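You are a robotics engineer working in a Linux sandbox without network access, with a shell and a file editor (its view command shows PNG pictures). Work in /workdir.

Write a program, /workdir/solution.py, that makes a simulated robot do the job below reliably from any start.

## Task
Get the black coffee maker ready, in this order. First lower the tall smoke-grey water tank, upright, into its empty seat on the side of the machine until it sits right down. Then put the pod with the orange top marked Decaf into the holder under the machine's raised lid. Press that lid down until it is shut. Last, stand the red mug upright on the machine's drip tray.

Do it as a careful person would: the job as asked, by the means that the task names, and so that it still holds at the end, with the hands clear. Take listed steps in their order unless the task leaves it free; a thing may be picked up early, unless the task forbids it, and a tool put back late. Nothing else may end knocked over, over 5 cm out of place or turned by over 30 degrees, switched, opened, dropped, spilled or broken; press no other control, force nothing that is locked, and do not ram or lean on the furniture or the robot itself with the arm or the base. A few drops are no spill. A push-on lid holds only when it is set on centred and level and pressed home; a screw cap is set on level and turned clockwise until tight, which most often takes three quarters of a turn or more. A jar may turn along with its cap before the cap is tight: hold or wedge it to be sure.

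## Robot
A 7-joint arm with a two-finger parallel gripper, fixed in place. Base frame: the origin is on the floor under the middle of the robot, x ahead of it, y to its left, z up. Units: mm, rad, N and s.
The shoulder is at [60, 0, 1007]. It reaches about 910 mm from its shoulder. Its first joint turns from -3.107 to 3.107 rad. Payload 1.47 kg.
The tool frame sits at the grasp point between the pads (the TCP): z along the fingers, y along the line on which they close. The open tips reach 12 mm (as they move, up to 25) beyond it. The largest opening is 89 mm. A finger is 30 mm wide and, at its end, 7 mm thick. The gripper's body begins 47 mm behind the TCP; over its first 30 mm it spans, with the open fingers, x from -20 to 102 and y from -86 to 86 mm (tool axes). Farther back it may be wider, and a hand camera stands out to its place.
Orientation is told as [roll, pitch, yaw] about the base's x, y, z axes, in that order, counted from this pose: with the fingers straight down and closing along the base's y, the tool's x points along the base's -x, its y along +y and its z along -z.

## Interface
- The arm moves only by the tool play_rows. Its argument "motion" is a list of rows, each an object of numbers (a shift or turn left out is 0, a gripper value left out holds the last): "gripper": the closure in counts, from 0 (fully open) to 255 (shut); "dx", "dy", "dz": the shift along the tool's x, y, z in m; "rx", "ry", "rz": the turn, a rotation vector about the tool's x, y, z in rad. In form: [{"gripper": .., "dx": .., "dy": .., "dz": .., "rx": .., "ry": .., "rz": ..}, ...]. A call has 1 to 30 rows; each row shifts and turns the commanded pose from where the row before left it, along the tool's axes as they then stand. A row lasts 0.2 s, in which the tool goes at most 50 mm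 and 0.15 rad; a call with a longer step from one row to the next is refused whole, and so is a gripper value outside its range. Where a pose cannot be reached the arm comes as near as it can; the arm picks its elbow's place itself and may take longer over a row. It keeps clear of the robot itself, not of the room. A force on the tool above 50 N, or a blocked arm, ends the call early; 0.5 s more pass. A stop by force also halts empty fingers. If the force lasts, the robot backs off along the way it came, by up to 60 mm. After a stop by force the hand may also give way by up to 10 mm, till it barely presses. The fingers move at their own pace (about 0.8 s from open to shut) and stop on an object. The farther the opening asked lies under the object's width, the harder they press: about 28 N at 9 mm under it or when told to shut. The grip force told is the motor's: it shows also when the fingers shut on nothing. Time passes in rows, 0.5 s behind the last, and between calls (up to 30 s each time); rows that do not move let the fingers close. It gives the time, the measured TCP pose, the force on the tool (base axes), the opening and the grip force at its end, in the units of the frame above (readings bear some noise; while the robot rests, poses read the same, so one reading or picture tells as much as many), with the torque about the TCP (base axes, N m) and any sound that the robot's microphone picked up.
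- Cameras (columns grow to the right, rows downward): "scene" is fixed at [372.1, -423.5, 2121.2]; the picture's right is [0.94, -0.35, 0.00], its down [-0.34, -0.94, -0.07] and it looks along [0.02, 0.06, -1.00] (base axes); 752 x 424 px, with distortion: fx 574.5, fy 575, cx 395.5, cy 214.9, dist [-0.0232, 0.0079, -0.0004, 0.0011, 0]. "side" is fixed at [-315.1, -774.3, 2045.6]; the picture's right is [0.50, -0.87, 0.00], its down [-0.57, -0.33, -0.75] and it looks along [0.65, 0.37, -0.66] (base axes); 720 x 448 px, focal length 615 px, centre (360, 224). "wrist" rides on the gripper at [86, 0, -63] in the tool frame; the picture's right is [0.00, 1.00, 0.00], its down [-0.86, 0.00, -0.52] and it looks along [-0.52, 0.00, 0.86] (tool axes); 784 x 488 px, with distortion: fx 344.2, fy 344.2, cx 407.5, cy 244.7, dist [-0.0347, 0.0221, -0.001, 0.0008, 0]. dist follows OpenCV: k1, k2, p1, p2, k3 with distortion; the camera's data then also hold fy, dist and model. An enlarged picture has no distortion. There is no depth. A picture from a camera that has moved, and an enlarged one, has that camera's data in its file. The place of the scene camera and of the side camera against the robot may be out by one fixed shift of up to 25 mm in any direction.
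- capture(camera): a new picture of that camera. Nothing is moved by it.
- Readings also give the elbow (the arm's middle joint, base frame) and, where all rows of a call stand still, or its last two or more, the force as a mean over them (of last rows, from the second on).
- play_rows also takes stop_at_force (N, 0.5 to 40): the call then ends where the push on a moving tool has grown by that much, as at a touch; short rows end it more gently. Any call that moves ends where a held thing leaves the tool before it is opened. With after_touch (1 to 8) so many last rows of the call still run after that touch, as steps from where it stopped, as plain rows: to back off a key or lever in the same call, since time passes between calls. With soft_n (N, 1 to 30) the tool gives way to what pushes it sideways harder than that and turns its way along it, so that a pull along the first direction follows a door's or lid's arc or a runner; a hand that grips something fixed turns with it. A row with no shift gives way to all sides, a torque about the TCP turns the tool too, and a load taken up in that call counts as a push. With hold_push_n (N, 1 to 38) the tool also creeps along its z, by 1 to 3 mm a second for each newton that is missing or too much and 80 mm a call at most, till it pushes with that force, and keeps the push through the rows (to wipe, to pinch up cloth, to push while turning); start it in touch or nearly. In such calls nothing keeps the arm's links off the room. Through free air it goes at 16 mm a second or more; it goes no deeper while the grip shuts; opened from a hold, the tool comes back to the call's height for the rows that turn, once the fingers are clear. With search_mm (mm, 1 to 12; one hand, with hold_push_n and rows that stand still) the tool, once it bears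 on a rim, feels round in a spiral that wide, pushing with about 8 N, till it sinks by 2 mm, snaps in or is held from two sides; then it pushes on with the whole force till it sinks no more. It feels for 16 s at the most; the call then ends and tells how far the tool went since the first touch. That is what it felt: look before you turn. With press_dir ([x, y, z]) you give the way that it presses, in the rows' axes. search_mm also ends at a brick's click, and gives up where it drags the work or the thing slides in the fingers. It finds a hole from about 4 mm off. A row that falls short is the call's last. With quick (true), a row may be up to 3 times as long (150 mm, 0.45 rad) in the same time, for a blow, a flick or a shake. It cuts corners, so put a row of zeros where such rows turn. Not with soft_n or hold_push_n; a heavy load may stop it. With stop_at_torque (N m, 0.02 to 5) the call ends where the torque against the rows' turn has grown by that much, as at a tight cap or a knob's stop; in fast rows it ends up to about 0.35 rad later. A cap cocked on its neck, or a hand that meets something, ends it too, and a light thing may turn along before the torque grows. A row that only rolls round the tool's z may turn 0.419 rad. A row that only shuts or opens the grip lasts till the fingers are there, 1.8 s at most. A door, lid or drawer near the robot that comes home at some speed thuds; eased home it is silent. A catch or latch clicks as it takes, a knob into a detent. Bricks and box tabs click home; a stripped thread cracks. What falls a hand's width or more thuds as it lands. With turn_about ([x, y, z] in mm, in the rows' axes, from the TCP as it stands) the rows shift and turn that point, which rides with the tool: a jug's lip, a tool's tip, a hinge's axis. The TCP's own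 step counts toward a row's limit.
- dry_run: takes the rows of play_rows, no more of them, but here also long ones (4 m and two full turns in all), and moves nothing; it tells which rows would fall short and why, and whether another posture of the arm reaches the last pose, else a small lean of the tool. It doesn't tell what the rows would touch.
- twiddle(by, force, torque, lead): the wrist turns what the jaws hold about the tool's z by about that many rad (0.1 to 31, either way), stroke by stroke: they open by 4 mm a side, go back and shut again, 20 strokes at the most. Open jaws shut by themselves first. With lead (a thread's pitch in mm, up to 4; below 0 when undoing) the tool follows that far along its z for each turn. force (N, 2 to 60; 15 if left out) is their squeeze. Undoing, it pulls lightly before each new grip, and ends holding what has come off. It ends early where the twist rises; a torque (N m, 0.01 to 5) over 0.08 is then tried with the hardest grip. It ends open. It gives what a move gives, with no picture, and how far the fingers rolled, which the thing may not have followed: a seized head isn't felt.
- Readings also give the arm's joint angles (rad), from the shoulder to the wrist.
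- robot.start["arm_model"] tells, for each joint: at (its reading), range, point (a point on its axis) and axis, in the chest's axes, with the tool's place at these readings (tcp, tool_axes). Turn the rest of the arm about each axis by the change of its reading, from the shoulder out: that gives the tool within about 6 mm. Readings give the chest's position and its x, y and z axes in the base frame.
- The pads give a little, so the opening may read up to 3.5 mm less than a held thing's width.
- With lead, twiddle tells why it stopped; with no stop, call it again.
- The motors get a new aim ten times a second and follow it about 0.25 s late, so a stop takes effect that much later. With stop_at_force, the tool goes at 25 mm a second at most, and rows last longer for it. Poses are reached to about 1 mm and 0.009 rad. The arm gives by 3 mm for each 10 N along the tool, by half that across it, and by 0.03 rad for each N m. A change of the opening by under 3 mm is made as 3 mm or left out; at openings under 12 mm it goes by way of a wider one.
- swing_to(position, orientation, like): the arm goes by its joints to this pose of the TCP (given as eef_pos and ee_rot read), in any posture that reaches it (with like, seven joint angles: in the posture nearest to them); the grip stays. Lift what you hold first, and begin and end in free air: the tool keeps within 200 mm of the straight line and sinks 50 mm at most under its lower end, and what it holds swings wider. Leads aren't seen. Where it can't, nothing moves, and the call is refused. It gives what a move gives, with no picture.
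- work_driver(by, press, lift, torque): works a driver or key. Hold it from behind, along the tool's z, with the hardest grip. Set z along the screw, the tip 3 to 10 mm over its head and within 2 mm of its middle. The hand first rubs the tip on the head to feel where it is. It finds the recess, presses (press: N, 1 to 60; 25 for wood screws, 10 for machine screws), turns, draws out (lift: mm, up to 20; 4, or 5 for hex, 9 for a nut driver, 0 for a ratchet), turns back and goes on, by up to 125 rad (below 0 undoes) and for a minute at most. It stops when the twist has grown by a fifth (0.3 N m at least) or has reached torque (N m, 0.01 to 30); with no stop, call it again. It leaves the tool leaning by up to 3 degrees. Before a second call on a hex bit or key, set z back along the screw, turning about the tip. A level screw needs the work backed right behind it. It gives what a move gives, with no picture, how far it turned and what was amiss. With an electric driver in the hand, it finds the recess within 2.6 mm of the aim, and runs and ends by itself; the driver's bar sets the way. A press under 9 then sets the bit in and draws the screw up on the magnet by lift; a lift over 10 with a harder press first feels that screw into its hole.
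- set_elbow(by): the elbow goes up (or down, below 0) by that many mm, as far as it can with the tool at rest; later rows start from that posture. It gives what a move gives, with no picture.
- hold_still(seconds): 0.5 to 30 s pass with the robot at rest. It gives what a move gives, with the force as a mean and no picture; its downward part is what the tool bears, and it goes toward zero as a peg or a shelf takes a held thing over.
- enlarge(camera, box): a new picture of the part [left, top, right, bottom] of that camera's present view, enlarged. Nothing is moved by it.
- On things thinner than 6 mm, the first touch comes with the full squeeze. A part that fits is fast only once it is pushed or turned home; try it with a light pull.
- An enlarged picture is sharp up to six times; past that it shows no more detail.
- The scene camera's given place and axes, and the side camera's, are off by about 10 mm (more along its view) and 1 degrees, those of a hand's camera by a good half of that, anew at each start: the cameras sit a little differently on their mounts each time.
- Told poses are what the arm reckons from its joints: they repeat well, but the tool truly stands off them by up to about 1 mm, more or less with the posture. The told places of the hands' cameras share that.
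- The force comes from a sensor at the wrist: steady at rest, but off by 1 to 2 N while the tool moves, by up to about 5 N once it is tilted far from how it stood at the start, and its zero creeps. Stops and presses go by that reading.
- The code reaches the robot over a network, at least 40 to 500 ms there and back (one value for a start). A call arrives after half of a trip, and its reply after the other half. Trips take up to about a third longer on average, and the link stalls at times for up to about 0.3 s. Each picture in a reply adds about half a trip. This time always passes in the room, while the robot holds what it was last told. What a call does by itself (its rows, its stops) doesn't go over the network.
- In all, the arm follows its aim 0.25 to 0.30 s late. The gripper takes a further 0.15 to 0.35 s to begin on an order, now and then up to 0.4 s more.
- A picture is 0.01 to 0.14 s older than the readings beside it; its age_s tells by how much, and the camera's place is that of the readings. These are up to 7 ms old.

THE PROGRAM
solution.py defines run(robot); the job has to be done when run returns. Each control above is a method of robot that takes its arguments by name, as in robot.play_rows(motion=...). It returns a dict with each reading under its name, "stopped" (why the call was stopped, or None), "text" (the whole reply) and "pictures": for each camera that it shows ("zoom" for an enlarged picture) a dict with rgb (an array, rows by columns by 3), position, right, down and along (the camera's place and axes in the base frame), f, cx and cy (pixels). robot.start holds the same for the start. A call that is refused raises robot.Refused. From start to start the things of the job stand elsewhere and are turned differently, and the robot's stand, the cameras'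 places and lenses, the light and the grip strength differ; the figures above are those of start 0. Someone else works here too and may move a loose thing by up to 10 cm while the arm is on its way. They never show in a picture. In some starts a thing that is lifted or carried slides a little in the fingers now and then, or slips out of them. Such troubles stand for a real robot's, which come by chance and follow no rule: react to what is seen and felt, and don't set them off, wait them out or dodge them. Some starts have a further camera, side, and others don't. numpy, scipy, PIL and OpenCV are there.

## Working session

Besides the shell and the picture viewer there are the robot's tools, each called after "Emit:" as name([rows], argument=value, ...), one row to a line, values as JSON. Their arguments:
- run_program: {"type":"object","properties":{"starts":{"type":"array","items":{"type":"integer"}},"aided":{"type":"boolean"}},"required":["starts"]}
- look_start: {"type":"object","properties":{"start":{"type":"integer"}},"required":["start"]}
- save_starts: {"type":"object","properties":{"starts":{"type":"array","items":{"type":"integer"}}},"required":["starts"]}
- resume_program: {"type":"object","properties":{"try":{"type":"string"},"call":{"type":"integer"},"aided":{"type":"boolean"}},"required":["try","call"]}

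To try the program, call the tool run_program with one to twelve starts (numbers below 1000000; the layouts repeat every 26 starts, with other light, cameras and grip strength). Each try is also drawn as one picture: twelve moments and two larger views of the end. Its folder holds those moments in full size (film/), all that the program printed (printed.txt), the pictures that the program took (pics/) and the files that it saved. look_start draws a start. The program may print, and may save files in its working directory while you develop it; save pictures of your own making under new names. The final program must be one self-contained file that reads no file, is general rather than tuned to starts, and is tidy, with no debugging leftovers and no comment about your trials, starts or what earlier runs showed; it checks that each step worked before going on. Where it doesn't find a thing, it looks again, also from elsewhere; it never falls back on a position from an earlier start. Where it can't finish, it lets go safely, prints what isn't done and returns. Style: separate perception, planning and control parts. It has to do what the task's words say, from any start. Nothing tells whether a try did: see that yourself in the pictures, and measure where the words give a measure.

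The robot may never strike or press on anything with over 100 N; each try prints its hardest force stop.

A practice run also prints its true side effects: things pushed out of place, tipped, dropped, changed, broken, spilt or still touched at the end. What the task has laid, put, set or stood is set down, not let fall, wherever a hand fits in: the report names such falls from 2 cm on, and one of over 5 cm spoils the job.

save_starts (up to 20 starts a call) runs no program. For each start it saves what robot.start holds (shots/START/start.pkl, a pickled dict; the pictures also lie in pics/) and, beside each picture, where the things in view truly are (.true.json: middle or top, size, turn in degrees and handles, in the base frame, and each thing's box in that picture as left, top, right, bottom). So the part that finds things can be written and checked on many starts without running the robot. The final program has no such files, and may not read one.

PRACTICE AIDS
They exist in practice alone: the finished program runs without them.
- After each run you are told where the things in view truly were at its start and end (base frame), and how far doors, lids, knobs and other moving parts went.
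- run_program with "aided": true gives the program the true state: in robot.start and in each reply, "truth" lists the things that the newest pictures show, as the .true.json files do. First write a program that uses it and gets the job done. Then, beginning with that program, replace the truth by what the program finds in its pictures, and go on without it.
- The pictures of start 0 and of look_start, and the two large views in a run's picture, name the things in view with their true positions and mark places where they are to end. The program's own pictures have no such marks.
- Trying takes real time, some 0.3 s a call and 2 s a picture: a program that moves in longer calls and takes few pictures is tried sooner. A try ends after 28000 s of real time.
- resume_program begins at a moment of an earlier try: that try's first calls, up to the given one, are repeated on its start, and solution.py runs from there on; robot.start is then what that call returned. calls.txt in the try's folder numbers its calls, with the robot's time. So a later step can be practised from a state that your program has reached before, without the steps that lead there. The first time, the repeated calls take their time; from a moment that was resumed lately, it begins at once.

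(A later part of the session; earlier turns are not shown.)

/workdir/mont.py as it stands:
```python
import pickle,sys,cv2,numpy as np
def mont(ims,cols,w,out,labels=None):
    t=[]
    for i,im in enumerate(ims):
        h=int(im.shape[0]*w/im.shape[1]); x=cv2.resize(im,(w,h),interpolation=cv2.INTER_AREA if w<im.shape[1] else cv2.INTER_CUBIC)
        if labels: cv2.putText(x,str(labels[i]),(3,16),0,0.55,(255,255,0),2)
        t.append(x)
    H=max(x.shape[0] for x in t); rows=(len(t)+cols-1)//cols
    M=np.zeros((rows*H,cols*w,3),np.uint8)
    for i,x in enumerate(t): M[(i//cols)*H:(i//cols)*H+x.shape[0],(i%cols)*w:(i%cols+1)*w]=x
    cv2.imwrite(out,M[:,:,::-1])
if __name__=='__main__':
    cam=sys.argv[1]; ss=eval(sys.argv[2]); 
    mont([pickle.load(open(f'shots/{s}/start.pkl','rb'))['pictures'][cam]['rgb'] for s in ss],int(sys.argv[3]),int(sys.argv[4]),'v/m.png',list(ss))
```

View /workdir/runs/042_start178/film.png

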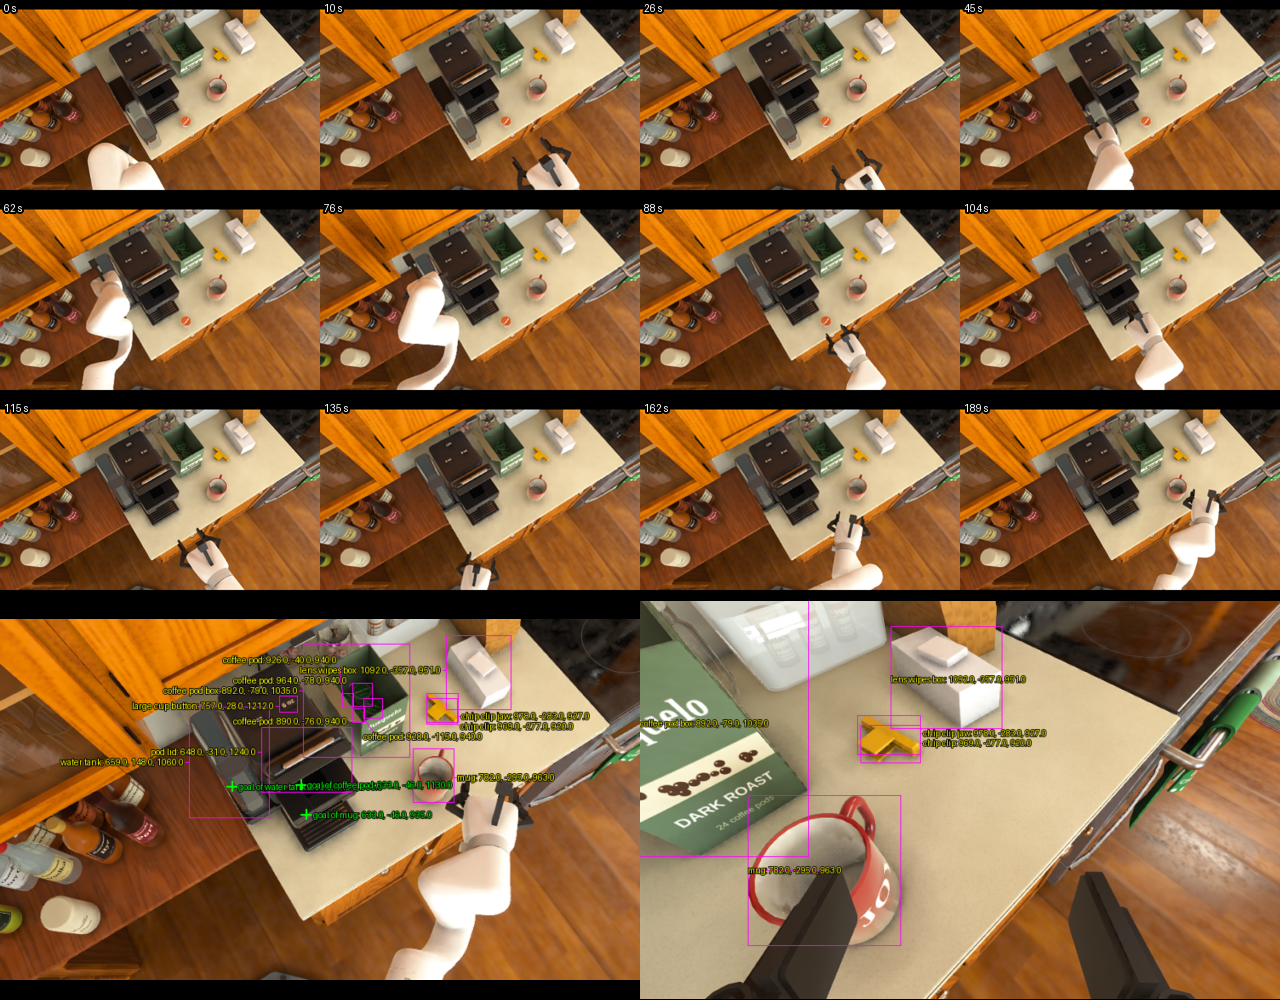

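```bash
cd /workdir && cat src/d_plan.py
```

```text
# ======================================================================================================
# Planning
# ======================================================================================================

class Arm:
    """The arm's kinematics in the machine's frame. All methods take many postures at once."""

    LIMIT_MARGIN = 0.12
    STRAIGHTEST_ELBOW = 0.55

    def __init__(self, start, base):
        model = start["arm_model"]
        chest = shift(*start["chest position"])
        chest[:3, :3] = np.transpose(start["chest axes"])
        chest = base @ chest
        self.zero = np.array(model["at"])
        self.limits = np.array(model["range"]) + (self.LIMIT_MARGIN, -self.LIMIT_MARGIN)
        self.limits[3, 0] = self.STRAIGHTEST_ELBOW
        self.points = apply(chest, model["point"])
        self.axes = unit(np.array(model["axis"]) @ chest[:3, :3].T)
        tool = shift(*model["tcp"])
        tool[:3, :3] = Rotation.from_matrix(np.transpose(model["tool_axes"])).as_matrix()
        self.tool_at_zero = chest @ tool
        self.shoulder = self.points[0]
        self.facing = yaw_of(base)
        self.stand = [part.moved(base) for part in ROBOT_STAND]
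        self.missed = []
        self.crosses = np.array([np.cross(np.eye(3), axis) for axis in self.axes])

    def chain(self, joints):
        """The tool's pose, and a point on each joint's axis with that axis."""
        count = len(joints)
        change = (joints - self.zero)[:, :, None, None]
        turns = np.eye(3) + np.sin(change) * self.crosses + (1 - np.cos(change)) * (self.crosses @ self.crosses)
        rotation, offset = np.tile(np.eye(3), (count, 1, 1)), np.zeros((count, 3))
        points, axes = np.empty((count, 7, 3)), np.empty((count, 7, 3))
        for i in range(7):
            points[:, i], axes[:, i] = rotation @ self.points[i] + offset, rotation @ self.axes[i]
            rotation = rotation @ turns[:, i]
            offset = points[:, i] - rotation @ self.points[i]
        tool = np.tile(np.eye(4), (count, 1, 1))
        tool[:, :3, :3], tool[:, :3, 3] = rotation, offset
        return tool @ self.tool_at_zero, points, axes

    def tool(self, joints):
        return self.chain(np.atleast_2d(joints))[0]

    def step(self, joints, goals):
        """The least change of the joints that heads for the goals, and how far off these are (mm)."""
        tool, points, axes = self.chain(joints)
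        lever = 300.0
        error = np.c_[(goals[:, :3, 3] - tool[:, :3, 3]) / lever,
                      Rotation.from_matrix(goals[:, :3, :3] @ tool[:, :3, :3].transpose(0, 2, 1)).as_rotvec()]
        columns = np.concatenate([np.cross(axes, tool[:, None, :3, 3] - points) / lever, axes], 2)
        normal = columns.transpose(0, 2, 1) @ columns + 3e-4 * np.eye(6)
        change = (columns @ np.linalg.solve(normal, error[:, :, None]))[:, :, 0]
        change /= np.maximum(1, np.abs(change).max(1, keepdims=True) / 0.4)
        return change, np.linalg.norm(error, axis=1) * lever

    def solve(self, seeds, goals, rounds=40):
        """Postures for the goals, grown from the seeds, and whether each reaches its goal."""
        joints = np.array(seeds, float)
        for _ in range(rounds):
            change, error = self.step(joints, goals)
            joints = np.clip(joints + change, *self.limits.T)
        return joints, error < 1.0

    def follow(self, joints, paths):
        """The postures that the arm passes when it is led along paths, and whether it keeps to each."""
        postures, kept = [], np.ones(len(joints), bool)
        for goals in paths.transpose(1, 0, 2, 3):
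            before = joints
            for _ in range(3):
                change, error = self.step(joints, goals)
                joints = joints + change
            kept &= (error < 1.5) & (np.abs(joints - before).max(1) < 0.4)
            postures.append(joints)
        postures = np.stack(postures, 1)
        return postures, kept & (self.slack(postures).min(1) > -0.03)

    def slack(self, joints):
        return np.minimum(joints - self.limits[:, 0], self.limits[:, 1] - joints).min(-1)

    def sure(self, joints):
        """Tells for each posture whether a swing can be trusted to end in it: elbow high, wrist bent,
        and unlike those that swings have missed."""
        points = self.chain(joints)[1] - self.shoulder
        elbow, wrist = points[:, 3], points[:, 5]
        upright = np.abs(unit(np.cross(wrist, elbow))[:, 2]) < 0.5
        high = (elbow[:, 2] > 185) | upright & (elbow[:, 2] > wrist[:, 2]) & (np.hypot(*wrist[:, :2].T) > 400)
        fresh = np.all([np.abs(joints - missed).max(1) > 0.3 for missed in self.missed], axis=0)
        return high & fresh & (np.abs(joints[:, 5]) > 0.45) & (self.slack(joints) > 0.05)

    def reaches(self, tool):
        """A quick test that rules out poses whose wrist would be too far from the shoulder."""
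        x, y, z = apply(inverse(tool), self.shoulder)
        return np.hypot(np.hypot(x, y) - 76, z + 247) < 642

    def seeds(self, goal, count, rng):
        """Postures with a raised elbow to begin the search from."""
        bearing = np.radians(wrap(heading_of(apply(goal, (0, 0, -250)) - self.shoulder) - self.facing))
        seeds = rng.normal((0, 0.2, 0, 1.6, 0, 0.8, 0), (0, 0.5, 0.7, 0.3, 1.5, 0.5, 1.3), (count, 7))
        seeds[:, 0] = bearing - 0.8 * seeds[:, 2]
        return np.clip(seeds, *self.limits.T)

    def balls(self, joints):
        """The tool's pose, and the arm as balls: upper arm, elbow and forearm, wrist."""
        tool, points, axes = self.chain(joints)
        shoulder, elbow, wrist = points[:, 0], points[:, 3], points[:, 5]
        tip, along = tool[:, :3, 3], tool[:, :3, 2]
        upper = [(shoulder + (elbow - shoulder) * share, 68) for share in (0.45, 0.75)]
        fore = [(elbow + axes[:, 3] * side, 60) for side in (-45, 45)]
        fore += [(wrist - axes[:, 4] * back, radius) for back, radius in [(270, 58), (210, 52), (155, 50)]]
        fore += [(wrist - axes[:, 4] * back + axes[:, 5] * side, 38) for back in (100, 50, 0) for side in (-28, 28)]
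        flange = [((wrist + tip - along * 247) / 2, 42)]
        flange += [(tip - along * back, radius) for back, radius in [(170, 41), (200, 42), (230, 42), (257, 48)]]
        return tool, [np.stack([np.c_[at, np.full(len(at), radius)] for at, radius in part], 1)
                      for part in (upper, fore, flange)]

    def clearance(self, joints, solids):
        """The room between the arm, without its hand, and the solids or the robot itself."""
        tool, (upper, fore, flange) = self.balls(joints)
        outer = np.concatenate([fore, flange], 1)
        hand = placed(tool, np.array([(0, 0, -5, 45), (0, 45, -70, 42), (0, -45, -70, 42), (0, 0, -115, 58),
                                      (94, 0, -84, 24)], float))
        room = np.minimum(room_round(outer, solids + self.stand), room_round(upper, solids + self.stand[1:]))
        room = np.minimum(room, room_round(hand, self.stand))
        for a, b in [(hand, np.concatenate([upper, fore[:, :9]], 1)), (flange, upper)]:
            a, b = a[:, :, None], b[:, None]
            between = np.linalg.norm(a[..., :3] - b[..., :3], axis=3) - a[..., 3] - b[..., 3]
            room = np.minimum(room, between.min((1, 2)))
        return room


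def placed(poses, local):
    """Balls given in a moving frame, at each of its poses."""
    centres = local[:, :3] @ poses[:, :3, :3].transpose(0, 2, 1) + poses[:, None, :3, 3]
    return np.concatenate([centres, np.broadcast_to(local[:, 3:], centres.shape[:2] + (1,))], 2)


def room_round(clouds, solids, most=80.0):
    """For each cloud of balls, the least distance to any of the solids."""
    room = np.full(len(clouds), most)
    middles = clouds[:, :, :3].mean(1)
    sizes = (np.linalg.norm(clouds[:, :, :3] - middles[:, None], axis=2) + clouds[:, :, 3]).max(1)
    for solid in solids:
        near = solid.distance(middles) - sizes < room
        if near.any():
            room[near] = np.minimum(room[near], (solid.distance(clouds[near, :, :3]) - clouds[near, :, 3]).min(1))
    return room


def without(solids, *names):
    return [solid for solid in solids if solid.name not in names]


@dataclass
class World:
    """What is known of the workplace: the loose things' poses and the lid's angle. All may be off by the
    doubt, and anywhere on the counter there may be something not yet seen, up to that height. Failures are the
    tool's poses for grips that came to nothing."""
    poses: dict = field(default_factory=dict)
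    lid: float = LID_RAISED
    doubt: float = 0.0
    unseen: float = 0.0
    loose: list = field(default_factory=lambda: list(THINGS))
    failures: list = field(default_factory=list)

    def things(self, but=None):
        return [part for thing in THINGS if thing is not but and thing.name in self.poses
                for part in thing.at(self.poses[thing.name])]

    def solids(self, but=None):
        loose = self.things(but)
        if self.unseen:
            loose.append(box("unseen", COUNTER_X, (COUNTER_Y[0], 60), (COUNTER_Z, COUNTER_Z + self.unseen)))
        solids = KITCHEN + MACHINE + lid_solids(self.lid) + loose
        return [solid.grown(self.doubt) for solid in solids] if self.doubt else solids


@dataclass(frozen=True)
class Grasp:
    """A way to take a thing: the tool's pose and its way out in the thing's frame, and the openings."""
    kind: str
    tool: np.ndarray
    way_out: list
    opening: float
    width: float
    cost: float = 0.0

    def fits(self, width):
        """Tells whether the fingers, shut this far, hold what they should."""
        return max(self.width - 6, 1.2) < width < self.width + 5

    def approach(self, pose):
        """Waypoints from free air to the grip, for the thing at this pose."""
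        return [pose @ shift(*offset) @ self.tool for offset in self.way_out[::-1]] + [pose @ self.tool]


@dataclass
class Transfer:
    """A thing is taken, led through the poses of a route and let go at the last one. Where the fingers don't fit
    in, it has the last short way still to sink."""
    thing: Thing
    grasp: Grasp
    route: list
    cost: float = 0.0
    final: bool = True
    sink: float = 0.0
    joints: np.ndarray = None

    def path(self):
        return np.concatenate([interpolate(self.grasp.approach(self.route[0])),
                               interpolate(self.route) @ self.grasp.tool,
                               interpolate(self.grasp.approach(self.route[-1])[::-1])])


def shortfall(room, wanted):
    """The cost of having less room than wanted."""
    return np.maximum(0, 1 - room / wanted) ** 2 * 10


def backwards(heading, *steps):
    """Offsets against a heading, each given as how far back and how far up."""
    return [apply(turn("z", heading), (-back, 0, up)) for back, up in steps]


def raised(pose, z):
    return shift(z=z - pose[2, 3]) @ pose


def gripping(point, heading, dip, width, overlap, roll=0.0):
    """The tool's pose with the shut fingertips reaching past a point by the overlap."""
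    return shift(*point) @ aim(heading, dip, roll) @ shift(z=overlap - tip_reach(width))


def finger_drop(dip, overlap):
    """How far the lowest corner of such fingers lies under that point."""
    return overlap * np.sin(np.radians(dip)) + PAD_HALF_WIDTH * np.cos(np.radians(dip))


def tank_grasps(final):
    """Pinches of a long wall over the tank's middle. In the seat only the outer wall has room for a finger."""
    point = (-TANK_HALF[0] + TANK_WALL / 2, 0, TANK_HEIGHT - 12)
    for heading, dip in [(90, 40)] if final else itertools.product((90, -90), (40, 55, 70, 85)):
        yield Grasp("wall", gripping(point, heading, dip, TANK_WALL, 12),
                    backwards(heading, (0, 40), (30, 75), (90, 100)), 22, TANK_WALL, abs(dip - 55) / 30)


POD_SINK = 7.0


def pod_grasps(final):
    """Grips across the pod's top, for the holder with flat fingers that stay above it. A pod that lies on its side
    is taken by its sides to stand it up, or by its ends to shift it."""
    def tool(heading, dip, overlap, roll=0):
        over_holder = HOLDER_TOP_Z - HOLDER_FLOOR_Z + 3 - POD_SINK + finger_drop(dip, overlap)
        return gripping((0, 0, over_holder if final else POD_HEIGHT - 5), heading, dip, POD_GRIP, overlap, roll)

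    for heading, dip in itertools.product(range(0, 360, 15), (15, 18, 21) if final else (9, 22, 30, 45, 65, 85)):
        way_out = ([(10, 3), (70, 12), (130, 40)] if dip < 10 else [(10, 12), (70, 45), (130, 65)] if dip < 40
                   else [(5, 30), (25, 75), (50, 130)])
        yield Grasp("top", tool(heading, dip, 15), backwards(heading, *way_out), 68, POD_GRIP,
                    abs(dip - (15 if final else 45)) / 20)
    upright, rolled = ((12, 18), ()) if final else ((-71, -64, -48, -28, -8, 20, 45, 65), (-8, 15, 40, 62, 77, 88))
    for dip, roll in [(dip, 0) for dip in upright] + [(dip, 180) for dip in rolled]:
        grip = tool(-90, dip, 10, roll)
        yield Grasp("side", grip, [-back * grip[:3, 2] for back in (35, 60)], 68, POD_GRIP, 3 + abs(dip + 8) / 60)
    for side, dip in () if final else itertools.product((90, -90), (10, 17, 25, 45, 65, 85, 105)):
        grip = shift(z=POD_HEIGHT / 2) @ turn("x", -90) @ gripping((0, 0, finger_drop(dip, 8) - 8), side - 90, dip,
                                                                   POD_HEIGHT, 8)
        yield Grasp("ends", grip, [-back * grip[:3, 2] for back in (35, 60)], 62, POD_HEIGHT,
                    4 + abs(dip - 55) / 60)


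def mug_grasps(final):
    """Grips round the body or of the handle; askew on its bar, or round the brim, only to shift the mug."""
    width = 2 * MUG_RADIUS
    for heading, dip, height in itertools.product(range(-60, 61, 15), (8, 14), (55, 68)):
        yield Grasp("body", gripping((0, 0, height), heading, dip, width, 9),
                    backwards(heading, (58, 8), (95, 25), (140, 55)), FULL_OPENING, width, (heading / 60) ** 2)
    for dip in (10, 20, 30):
        yield Grasp("handle", gripping((HANDLE_REACH - 12, 0, 62), 180, dip, 2 * HANDLE_RADIUS, 12),
                    backwards(180, (35, 10), (75, 35), (120, 60)), 50, 2 * HANDLE_RADIUS, 0.5)
    if final:
        return
    for heading, dip in itertools.product((140, 150, 165, 195, 210, 220), (14, 25)):
        yield Grasp("bar", gripping((HANDLE_REACH - HANDLE_RADIUS, 0, 47), heading, dip, 2 * HANDLE_RADIUS, 10),
                    backwards(heading, (30, 10), (60, 45), (80, 80)), 40, 2 * HANDLE_RADIUS,
                    5 + abs(heading - 180) / 15)
    for heading, dip in itertools.product(range(0, 360, 15), (12, 25, 45, 65)):
        over_handle = dip < 40 or abs(wrap(heading - 90, 180)) < 40
        height = (HANDLE_Z[1] + 3 if over_handle else 68) + finger_drop(dip, 12)
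        way_out = [(25, 25), (70, 50), (130, 70)] if dip < 40 else [(10, 40), (40, 70), (80, 110)]
        yield Grasp("brim", gripping((0, 0, height), heading, dip, width, 12), backwards(heading, *way_out),
< truncated lines 296-428 >
...s = min(tips[0, 2], tips[-1, 2]) - tips[:, 2].min()
        if strays < 110 and sinks < 25 and np.abs(b - a).max() < 0.9:
            return [b]
        middle = joints[3 + np.argmax(self.arm.sure(joints[3:10]) * 10 - np.abs(np.arange(7) - 3))]
        return self.hops(a, middle) + self.hops(middle, b)

    def open_space(self, joints, opening, to_swing_to):
        """The nearest posture with room for a swing from which a straight move leads to this one."""
        def good(posture, room):
            return room > 50 and (not to_swing_to or self.arm.sure(posture[None])[0])

        room = self.room(joints[None], opening)[0]
        if good(joints, room):
            return joints
        tool = self.arm.tool(joints)[0]
        heading = heading_of(tool[:, 2])
        moves = grid((0, 60, 130, 200), (20, 80, 150, 220), (0, 15, 30))
        best = (room if not to_swing_to else -np.inf, joints)
        for back, up, dip in sorted(moves, key=lambda move: np.linalg.norm(move * (1, 1, 4))):
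            pitch = turn("z", heading) @ turn("y", dip) @ turn("z", -heading)
            away = shift(*tool[:3, 3] + backwards(heading, (back, up))[0]) @ pitch @ shift(*-tool[:3, 3]) @ tool
            postures, kept = self.arm.follow(joints[None], interpolate([tool, away])[None])
            rooms = self.room(postures[0], opening)
            if kept[0] and rooms.min() > min(room, 30) - 4:
                if good(postures[0, -1], rooms[-1]):
                    return postures[0, -1]
                best = max(best, (rooms[-1], postures[0, -1]), key=lambda entry: entry[0])
        return best[1]

    # Views

    def view(self, target, heading, dip, distance, now, shun=()):
        """A posture from which the hand's camera sees the target from about this side, or None."""
        solids = self.world.solids()
        blinds = [solid.grown(-self.world.doubt) for solid in without(solids, "unseen")]
        blinds = [solid for solid in blinds if solid.distance(np.array(target, float)) > 15]
        rated = []
        for sideways, steeper, farther in grid(range(-60, 61, 15), range(-30, 21, 10), (0.85, 1, 1.2, 1.4)):
            eye = shift(*target) @ aim(heading + sideways, dip + steeper) @ shift(z=-distance * farther)
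            tool = eye @ turn("y", -6) @ inverse(CAMERA_MOUNT)
            if self.arm.reaches(tool) and all(np.linalg.norm(eye[:3, 3] - place) > 100 for place in shun):
                rated.append((abs(sideways) / 10 + abs(steeper) / 8 + abs(farther - 1) * 8, eye[:3, 3], tool))
        clear = ((cost, tool) for cost, eye, tool in sorted(rated, key=lambda entry: entry[0])
                 if room_round(placed(tool[None], hand_balls(FULL_OPENING)), solids)[0] > 40
                 and not any(solid.hides(eye, [target])[0] for solid in blinds))
        while some := list(itertools.islice(clear, 16)):
            found = self.postures_for([tool[None] for _, tool in some], solids, now)
            found = [(cost + extra, joints) for (cost, _), (extra, joints) in zip(some, found)
                     if joints is not None and self.room(joints[None], FULL_OPENING)[0] > 20]
            if found:
                return min(found, key=lambda entry: entry[0])[1]
        return None

    # The lid

    def lid_stroke(self, reach, now):
        """The posture to begin in, the tool's poses from there down to the lid's catch, and the way out."""
        angles = np.linspace(min(self.world.lid + 8, LID_WIDEST), 3, int(self.world.lid / 5) + 2)
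        strokes = []
        for heading, dip in itertools.product((30, 45, 60, 75, 90, 105), (25, 35, 45)):
            arc = [lid_push(angle, heading, dip, reach) for angle in angles]
            come, go = backwards(heading, (100, 45), (0, 25)), backwards(heading, (10, 25), (90, 60))
            down, out = [shift(*offset) @ arc[0] for offset in come] + arc, [shift(*offset) @ arc[-1] for offset in go]
            strokes.append((abs(heading - 80) / 30 + abs(dip - 40) / 15, down, out))
        found = self.postures_for([interpolate(down + out) for _, down, out in strokes],
                                  without(self.world.solids(), "lid"), now)
        (_, down, out), (_, joints) = min(zip(strokes, found), key=lambda pair: pair[0][0] + pair[1][0])
        return joints, down, out

    # Transfers

    def transfer(self, thing, now):
        """A transfer to the thing's place or, failing that, to a spot on the counter where it is easier to take.
        As a last resort the mug is moved out of its way."""
        options = {"tank": self.tank_options, "pod": self.pod_options, "mug": self.mug_options}[thing.name]
        direct = self.best(options(), now)
        if direct and direct.cost < 16:
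            return direct
        aside = self.best(self.aside_options(thing), now)
        poses = self.world.poses
        mug_in_the_way = thing is not MUG and "mug" in poses and gap(poses["mug"], poses[thing.name])[0] < 200
        if mug_in_the_way and not (direct or aside):
            return self.best((option for option in self.aside_options(MUG)
                              if gap(option.route[-1], poses[thing.name])[0] > 210), now)
        return aside if aside and not (direct and direct.cost < aside.cost + 8) else direct

    def can_stand(self, thing, pose):
        """Tells whether there is room on the counter right under a pose."""
        below = shift(z=3) @ resting(thing, pose)
        others = without(self.world.solids(but=thing), "counter")
        return room_round(placed(interpolate([pose, below], 10), balls(thing.skin, 0)), others).min() > 4

    def best_led_on(self, transfer, step):
        """Tells whether a thing that has slid by this step of its route is better led on than set down: if it can't
        stand there, or if its goal is nearer than the counter and the hand still has room."""
        pose, rest = transfer.route[step], replace(transfer, route=transfer.route[step - 1:])
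        near = gap(pose, transfer.route[-1])[0] < pose[2, 3] - COUNTER_Z
        return not self.can_stand(transfer.thing, pose) or near and self.carry_room(rest) > 2

    def hand_room(self, thing, grasp, pose):
        """The room for the open hand on its way to the thing at this pose."""
        path = interpolate(grasp.approach(pose), step=15)
        return room_round(placed(path, hand_balls(grasp.opening)), self.world.solids(but=thing)).min()

    def carry_room(self, transfer):
        """The room for the closed hand and for its load between lifting off and setting down."""
        solids = self.world.solids(but=transfer.thing)
        poses = interpolate(transfer.route[1:-1])
        hand = room_round(placed(poses @ transfer.grasp.tool, hand_balls(transfer.grasp.width)), solids)
        load = room_round(placed(poses, balls(transfer.thing.skin, 0)), without(solids, "counter"))
        return min(hand.min(), load.min() + max(3, 4 - load[0]))

    def usable(self, thing, grasps, pose):
        """The grasps for which there is room at this pose, each with its cost."""
        rated = []
        for grasp in grasps:
            tool = pose @ grasp.tool
            if self.arm.reaches(tool) and (room := self.hand_room(thing, grasp, pose)) > self.LEAST_ROOM:
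                failures = sum(max(gap(tool, failure)) < 10 for failure in self.world.failures)
                rated.append((grasp, grasp.cost + shortfall(room, 15) + 2 * failures ** 2))
        if not rated:
            return []
        paths = [(pose @ grasp.tool)[None] for grasp, _ in rated]
        postures = self.postures_for(paths, self.world.solids(but=thing), self.arm.limits.mean(1))
        return [(grasp, cost + 0.3 * extra) for (grasp, cost), (extra, joints) in zip(rated, postures)
                if joints is not None]

    def best(self, options, now, batch=24, batches=4):
        """The cheapest of these transfers that can be done, or None."""
        tried = Counter()

        def for_variety(option):
            tried[id(option.grasp)] += 1
            return option.cost + 0.04 * tried[id(option.grasp)]

        def roomy():
            ends = set()
            for option in sorted(sorted(options, key=lambda option: option.cost), key=for_variety):
                end = id(option.grasp), option.route[-1].tobytes(), round(option.route[1][2, 3])
                if end in ends or not self.arm.reaches(option.route[-1] @ option.grasp.tool):
                    continue
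                room = self.hand_room(option.thing, option.grasp, option.route[-1])
                if room > self.LEAST_ROOM and (room := min(room, self.carry_room(option))) > self.LEAST_ROOM:
                    if room > 12:
                        ends.add(end)
                    yield replace(option, cost=option.cost + shortfall(room, 15))

        candidates = roomy()
        for _ in range(batches):
            some = list(itertools.islice(candidates, batch))
            if not some:
                break
            postures = self.postures_for([option.path() for option in some], self.world.solids(but=some[0].thing), now)
            done = [replace(option, cost=option.cost + cost, joints=joints)
                    for option, (cost, joints) in zip(some, postures) if joints is not None]
            if done:
                return min(done, key=lambda option: option.cost)
        return None

    @staticmethod
    def ways_over_counter(start, end, lifts):
        """Routes from a thing's pose to an upright one, straight or round by the front, each with its cost."""
        for lift in lifts:
            z = max(COUNTER_Z + lift, start[2, 3] + 7)
            first, last = raised(start, z), raised(end, z)
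            yield [start, first, last], lift / 40
            for y in (-125, -150):
                out, back = shift(y=y - first[1, 3]) @ first, shift(y=y - last[1, 3]) @ last
                turned = shift(*(back - out)[:3, 3]) @ out
                yield [start, first, out, back, last], lift / 40 + 0.6 + (-125 - y) / 40
                yield [start, first, turned, back, last], lift / 40 + 0.8 + (-125 - y) / 40

    def tank_options(self):
        """Low over the counter into line with the seat, then up over the seat's lip and in from the front."""
        lane, over = SEAT[0, 3] - 4, SEAT_LIP_Z + 18
        for flip in (0, 180):
            start = self.world.poses["tank"] @ turn("z", flip)
            for grasp, cost in self.usable(TANK, tank_grasps(True), start):
                lined_up = stand(lane, np.clip(start[1, 3], -100, SEAT[1, 3]), COUNTER_Z)
                for route, extra in self.ways_over_counter(start, lined_up, (17, 55, 110)):
                    z = max(over, route[-1][2, 3])
                    route += [stand(lane, y, z) for y in (-28, SEAT[1, 3]) if y > lined_up[1, 3]]
                    route += [raised(SEAT, over), SEAT]
                    yield Transfer(TANK, grasp, route, cost + extra + abs(yaw_of(start)) / 90)

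    def pod_options(self):
        """To the front of the machine, up before the holder, and in under the lid."""
        start = self.world.poses["pod"]
        over = HOLDER_TOP_Z + 9
        for grasp, cost in self.usable(POD, pod_grasps(True), start):
            for heading in (74, 82, 90):
                yaw = heading - heading_of(grasp.tool[:, 2])
                front = stand(*backwards(heading, (105, over))[0], yaw)
                for route, extra in self.ways_over_counter(start, front, (25, 115)):
                    route += [front, stand(0, -4, over, yaw), stand(0, -2, HOLDER_FLOOR_Z + POD_SINK, yaw)]
                    extra += abs(wrap(yaw - yaw_of(start))) / 90 + (90 - heading) / 30
                    yield Transfer(POD, grasp, route, cost + extra, sink=POD_SINK)

    def mug_options(self):
        """Low to the front of the tray, up over its edge, and in under the head."""
        start = self.world.poses["mug"]
        over = TRAY_Z + 7
        for grasp, cost in self.usable(MUG, mug_grasps(True), start):
            for heading, y in itertools.product((45, 60, 75, 90, 105), (-4, -11)):
                yaw = heading - heading_of(grasp.tool[:, 2])
                goal = stand(0, y, TRAY_Z, yaw)
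                if room_round(placed(goal[None], balls(MUG.skin, 0)), without(MACHINE, "tray"))[0] < 8:
                    continue
                for route, extra in self.ways_over_counter(start, stand(0, -135, 0, yaw), (10, 27)):
                    route += [stand(0, -125, over, yaw), raised(goal, over), goal]
                    yield Transfer(MUG, grasp, route, cost + extra + abs(wrap(yaw - yaw_of(start))) / 90 - y / 10)

    def spare_spots(self, thing):
        """Free poses at the counter's front in which a thing is handier to take, or nearer, each with its cost."""
        pose = self.world.poses[thing.name]
        others = without(self.world.solids(but=thing), "counter")
        spots = {"tank": grid((-116,), (-85,), (0, 180)),
                 "pod": grid((-100, 20, 90, 160, 230), (-140,), range(0, 360, 30)),
                 "mug": grid((0, 90, 170, 240), (-135,), range(0, 360, 15))}[thing.name]
        for x, y, yaw in spots:
            goal = stand(x, y, COUNTER_Z, yaw)
            room = room_round(placed(goal[None], balls(thing.skin, 0)), others)[0]
            if room < (5 if thing is TANK else 25):
                continue
            was, then = (np.linalg.norm(place[:3, 3] - self.arm.shoulder) for place in (pose, goal))
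            bearing = heading_of(goal[:3, 3] - self.arm.shoulder)
            cost = shortfall(room, 60) / 5 + max(0, then - 650) / 60
            if thing is not MUG or not 45 <= abs(wrap(yaw - np.clip(bearing + 15, 50, 90))) <= 160:
                yield goal, cost
            elif then < was - 70:
                yield goal, cost + 3
            if is_lying(thing, pose) and abs(wrap(yaw - bearing)) > 70:
                yield lying(x, y, COUNTER_Z, yaw), cost + 3

    def aside_options(self, thing):
        """Over the counter to a spare spot."""
        grasps, lifts = {"tank": (tank_grasps, (17, 55, 110)), "pod": (pod_grasps, (12, 115)),
                         "mug": (mug_grasps, (6,))}[thing.name]
        goals = list(self.spare_spots(thing))
        for flip in (0, 180) if thing is TANK else (0,):
            start = self.world.poses[thing.name] @ turn("z", flip)
            for (grasp, cost), (goal, extra) in itertools.product(self.usable(thing, grasps(False), start), goals):
                tool = goal @ grasp.tool
                across = abs(wrap(heading_of(tool[:, 0] + tool[:, 2]) - 65))
                distance, degrees = gap(start, goal)
                if (across < 75 or is_lying(thing, goal)) and max(distance, degrees) > 20 and self.arm.reaches(tool):
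                    extra += cost + across / 60 + degrees / 90 + distance / 300
                    for route, detour in self.ways_over_counter(start, goal, lifts):
                        yield Transfer(thing, grasp, route + [goal], extra + detour, final=False)
```

```bash
cd /workdir && cat pv.py; ls runs/042_start178/pics | head -80 | tr '\n' ' '; python3 pv.py 042_start178 "64,84" 3 520
```

```text
import glob,cv2,json,sys,numpy as np
from mont import mont
def listing(run):
    caps=[l.split() for l in open(f'runs/{run}/calls.txt') if 'capture' in l]
    fs=sorted(f for f in glob.glob(f'runs/{run}/pics/*.png') if '/000_' not in f)
    return [(int(c[0]),float(c[1]),f) for c,f in zip(caps,fs)]
if __name__=='__main__':
    L=listing(sys.argv[1])
    if len(sys.argv)==2: print(' '.join(f'{c}:{t:.0f}{"S" if "scene" in f else ""}' for c,t,f in L))
    else:
        a,b=eval(sys.argv[2]);L=[x for x in L if a<=x[0]<=b and 'wrist' in x[2]]
        mont([cv2.imread(f)[:,:,::-1].copy() for c,t,f in L],int(sys.argv[3]),int(sys.argv[4]),'v/m.png',[f'{c} t{t:.0f}' for c,t,f in L])
000_scene.json 000_scene.png 000_side.json 000_side.png 000_wrist.json 000_wrist.png 001_scene.json 001_scene.png 002_scene.json 002_scene.png 007_wrist.json 007_wrist.png 011_wrist.json 011_wrist.png 014_wrist.json 014_wrist.png 018_wrist.json 018_wrist.png 019_scene.json 019_scene.png 023_wrist.json 023_wrist.png 025_wrist.json 025_wrist.png 030_wrist.json 030_wrist.png 034_wrist.json 034_wrist.png 038_wrist.json 038_wrist.png 040_wrist.json 040_wrist.png 042_wrist.json 042_wrist.png 045_wrist.json 045_wrist.png 049_wrist.json 049_wrist.png 054_wrist.json 054_wrist.png 060_wrist.json 060_wrist.png 061_scene.json 061_scene.png 070_wrist.json 070_wrist.png 073_wrist.json 073_wrist.png 077_wrist.json 077_wrist.png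 080_wrist.json 080_wrist.png 083_wrist.json 083_wrist.png 086_wrist.json 086_wrist.png 095_scene.json 095_scene.png 096_scene.json 096_scene.png 102_wrist.json 102_wrist.png 114_wrist.json 114_wrist.png 117_wrist.json 117_wrist.png 129_wrist.json 129_wrist.png 133_wrist.json 133_wrist.png 144_wrist.json 144_wrist.png 149_wrist.json 149_wrist.png 
```

View /workdir/v/m.png

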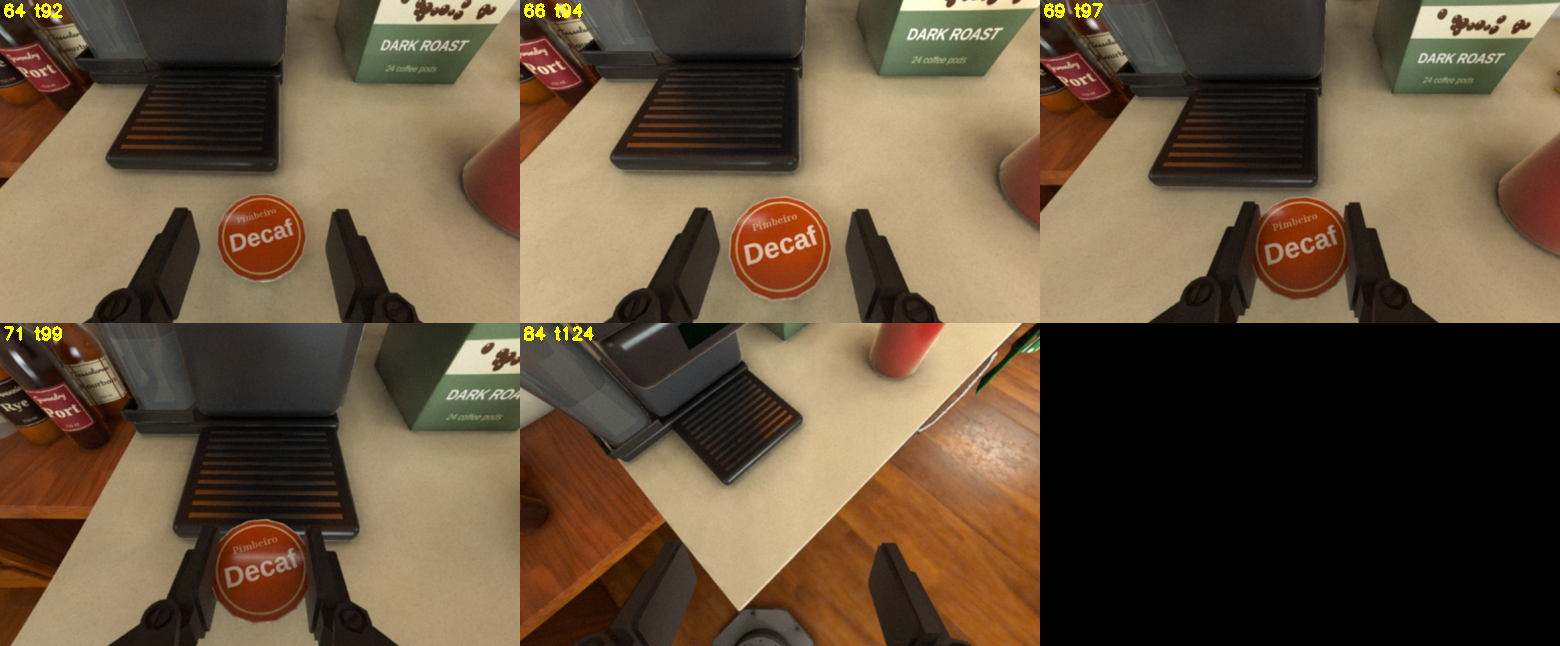

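```bash
cd /workdir && python3 pv.py 042_start180; python3 pv.py 042_start180 "60,170" 4 400
```

```text
1:0S 2:1S 6:12 9:16 15:24 20:33 21:34S 24:40 26:42 30:46 34:50 37:53 40:56 42:58 44:62 46:63 50:69 55:77 56:77S 62:93 64:95 68:99 72:102 75:105 82:121S 83:122S 92:136 95:142 98:144 101:148 104:151 106:153 112:159 116:164 117:164S 120:173 122:174 126:179 129:181 136:196S 138:198S 141:204 151:216 154:221 157:226 160:233 163:240 166:248
```

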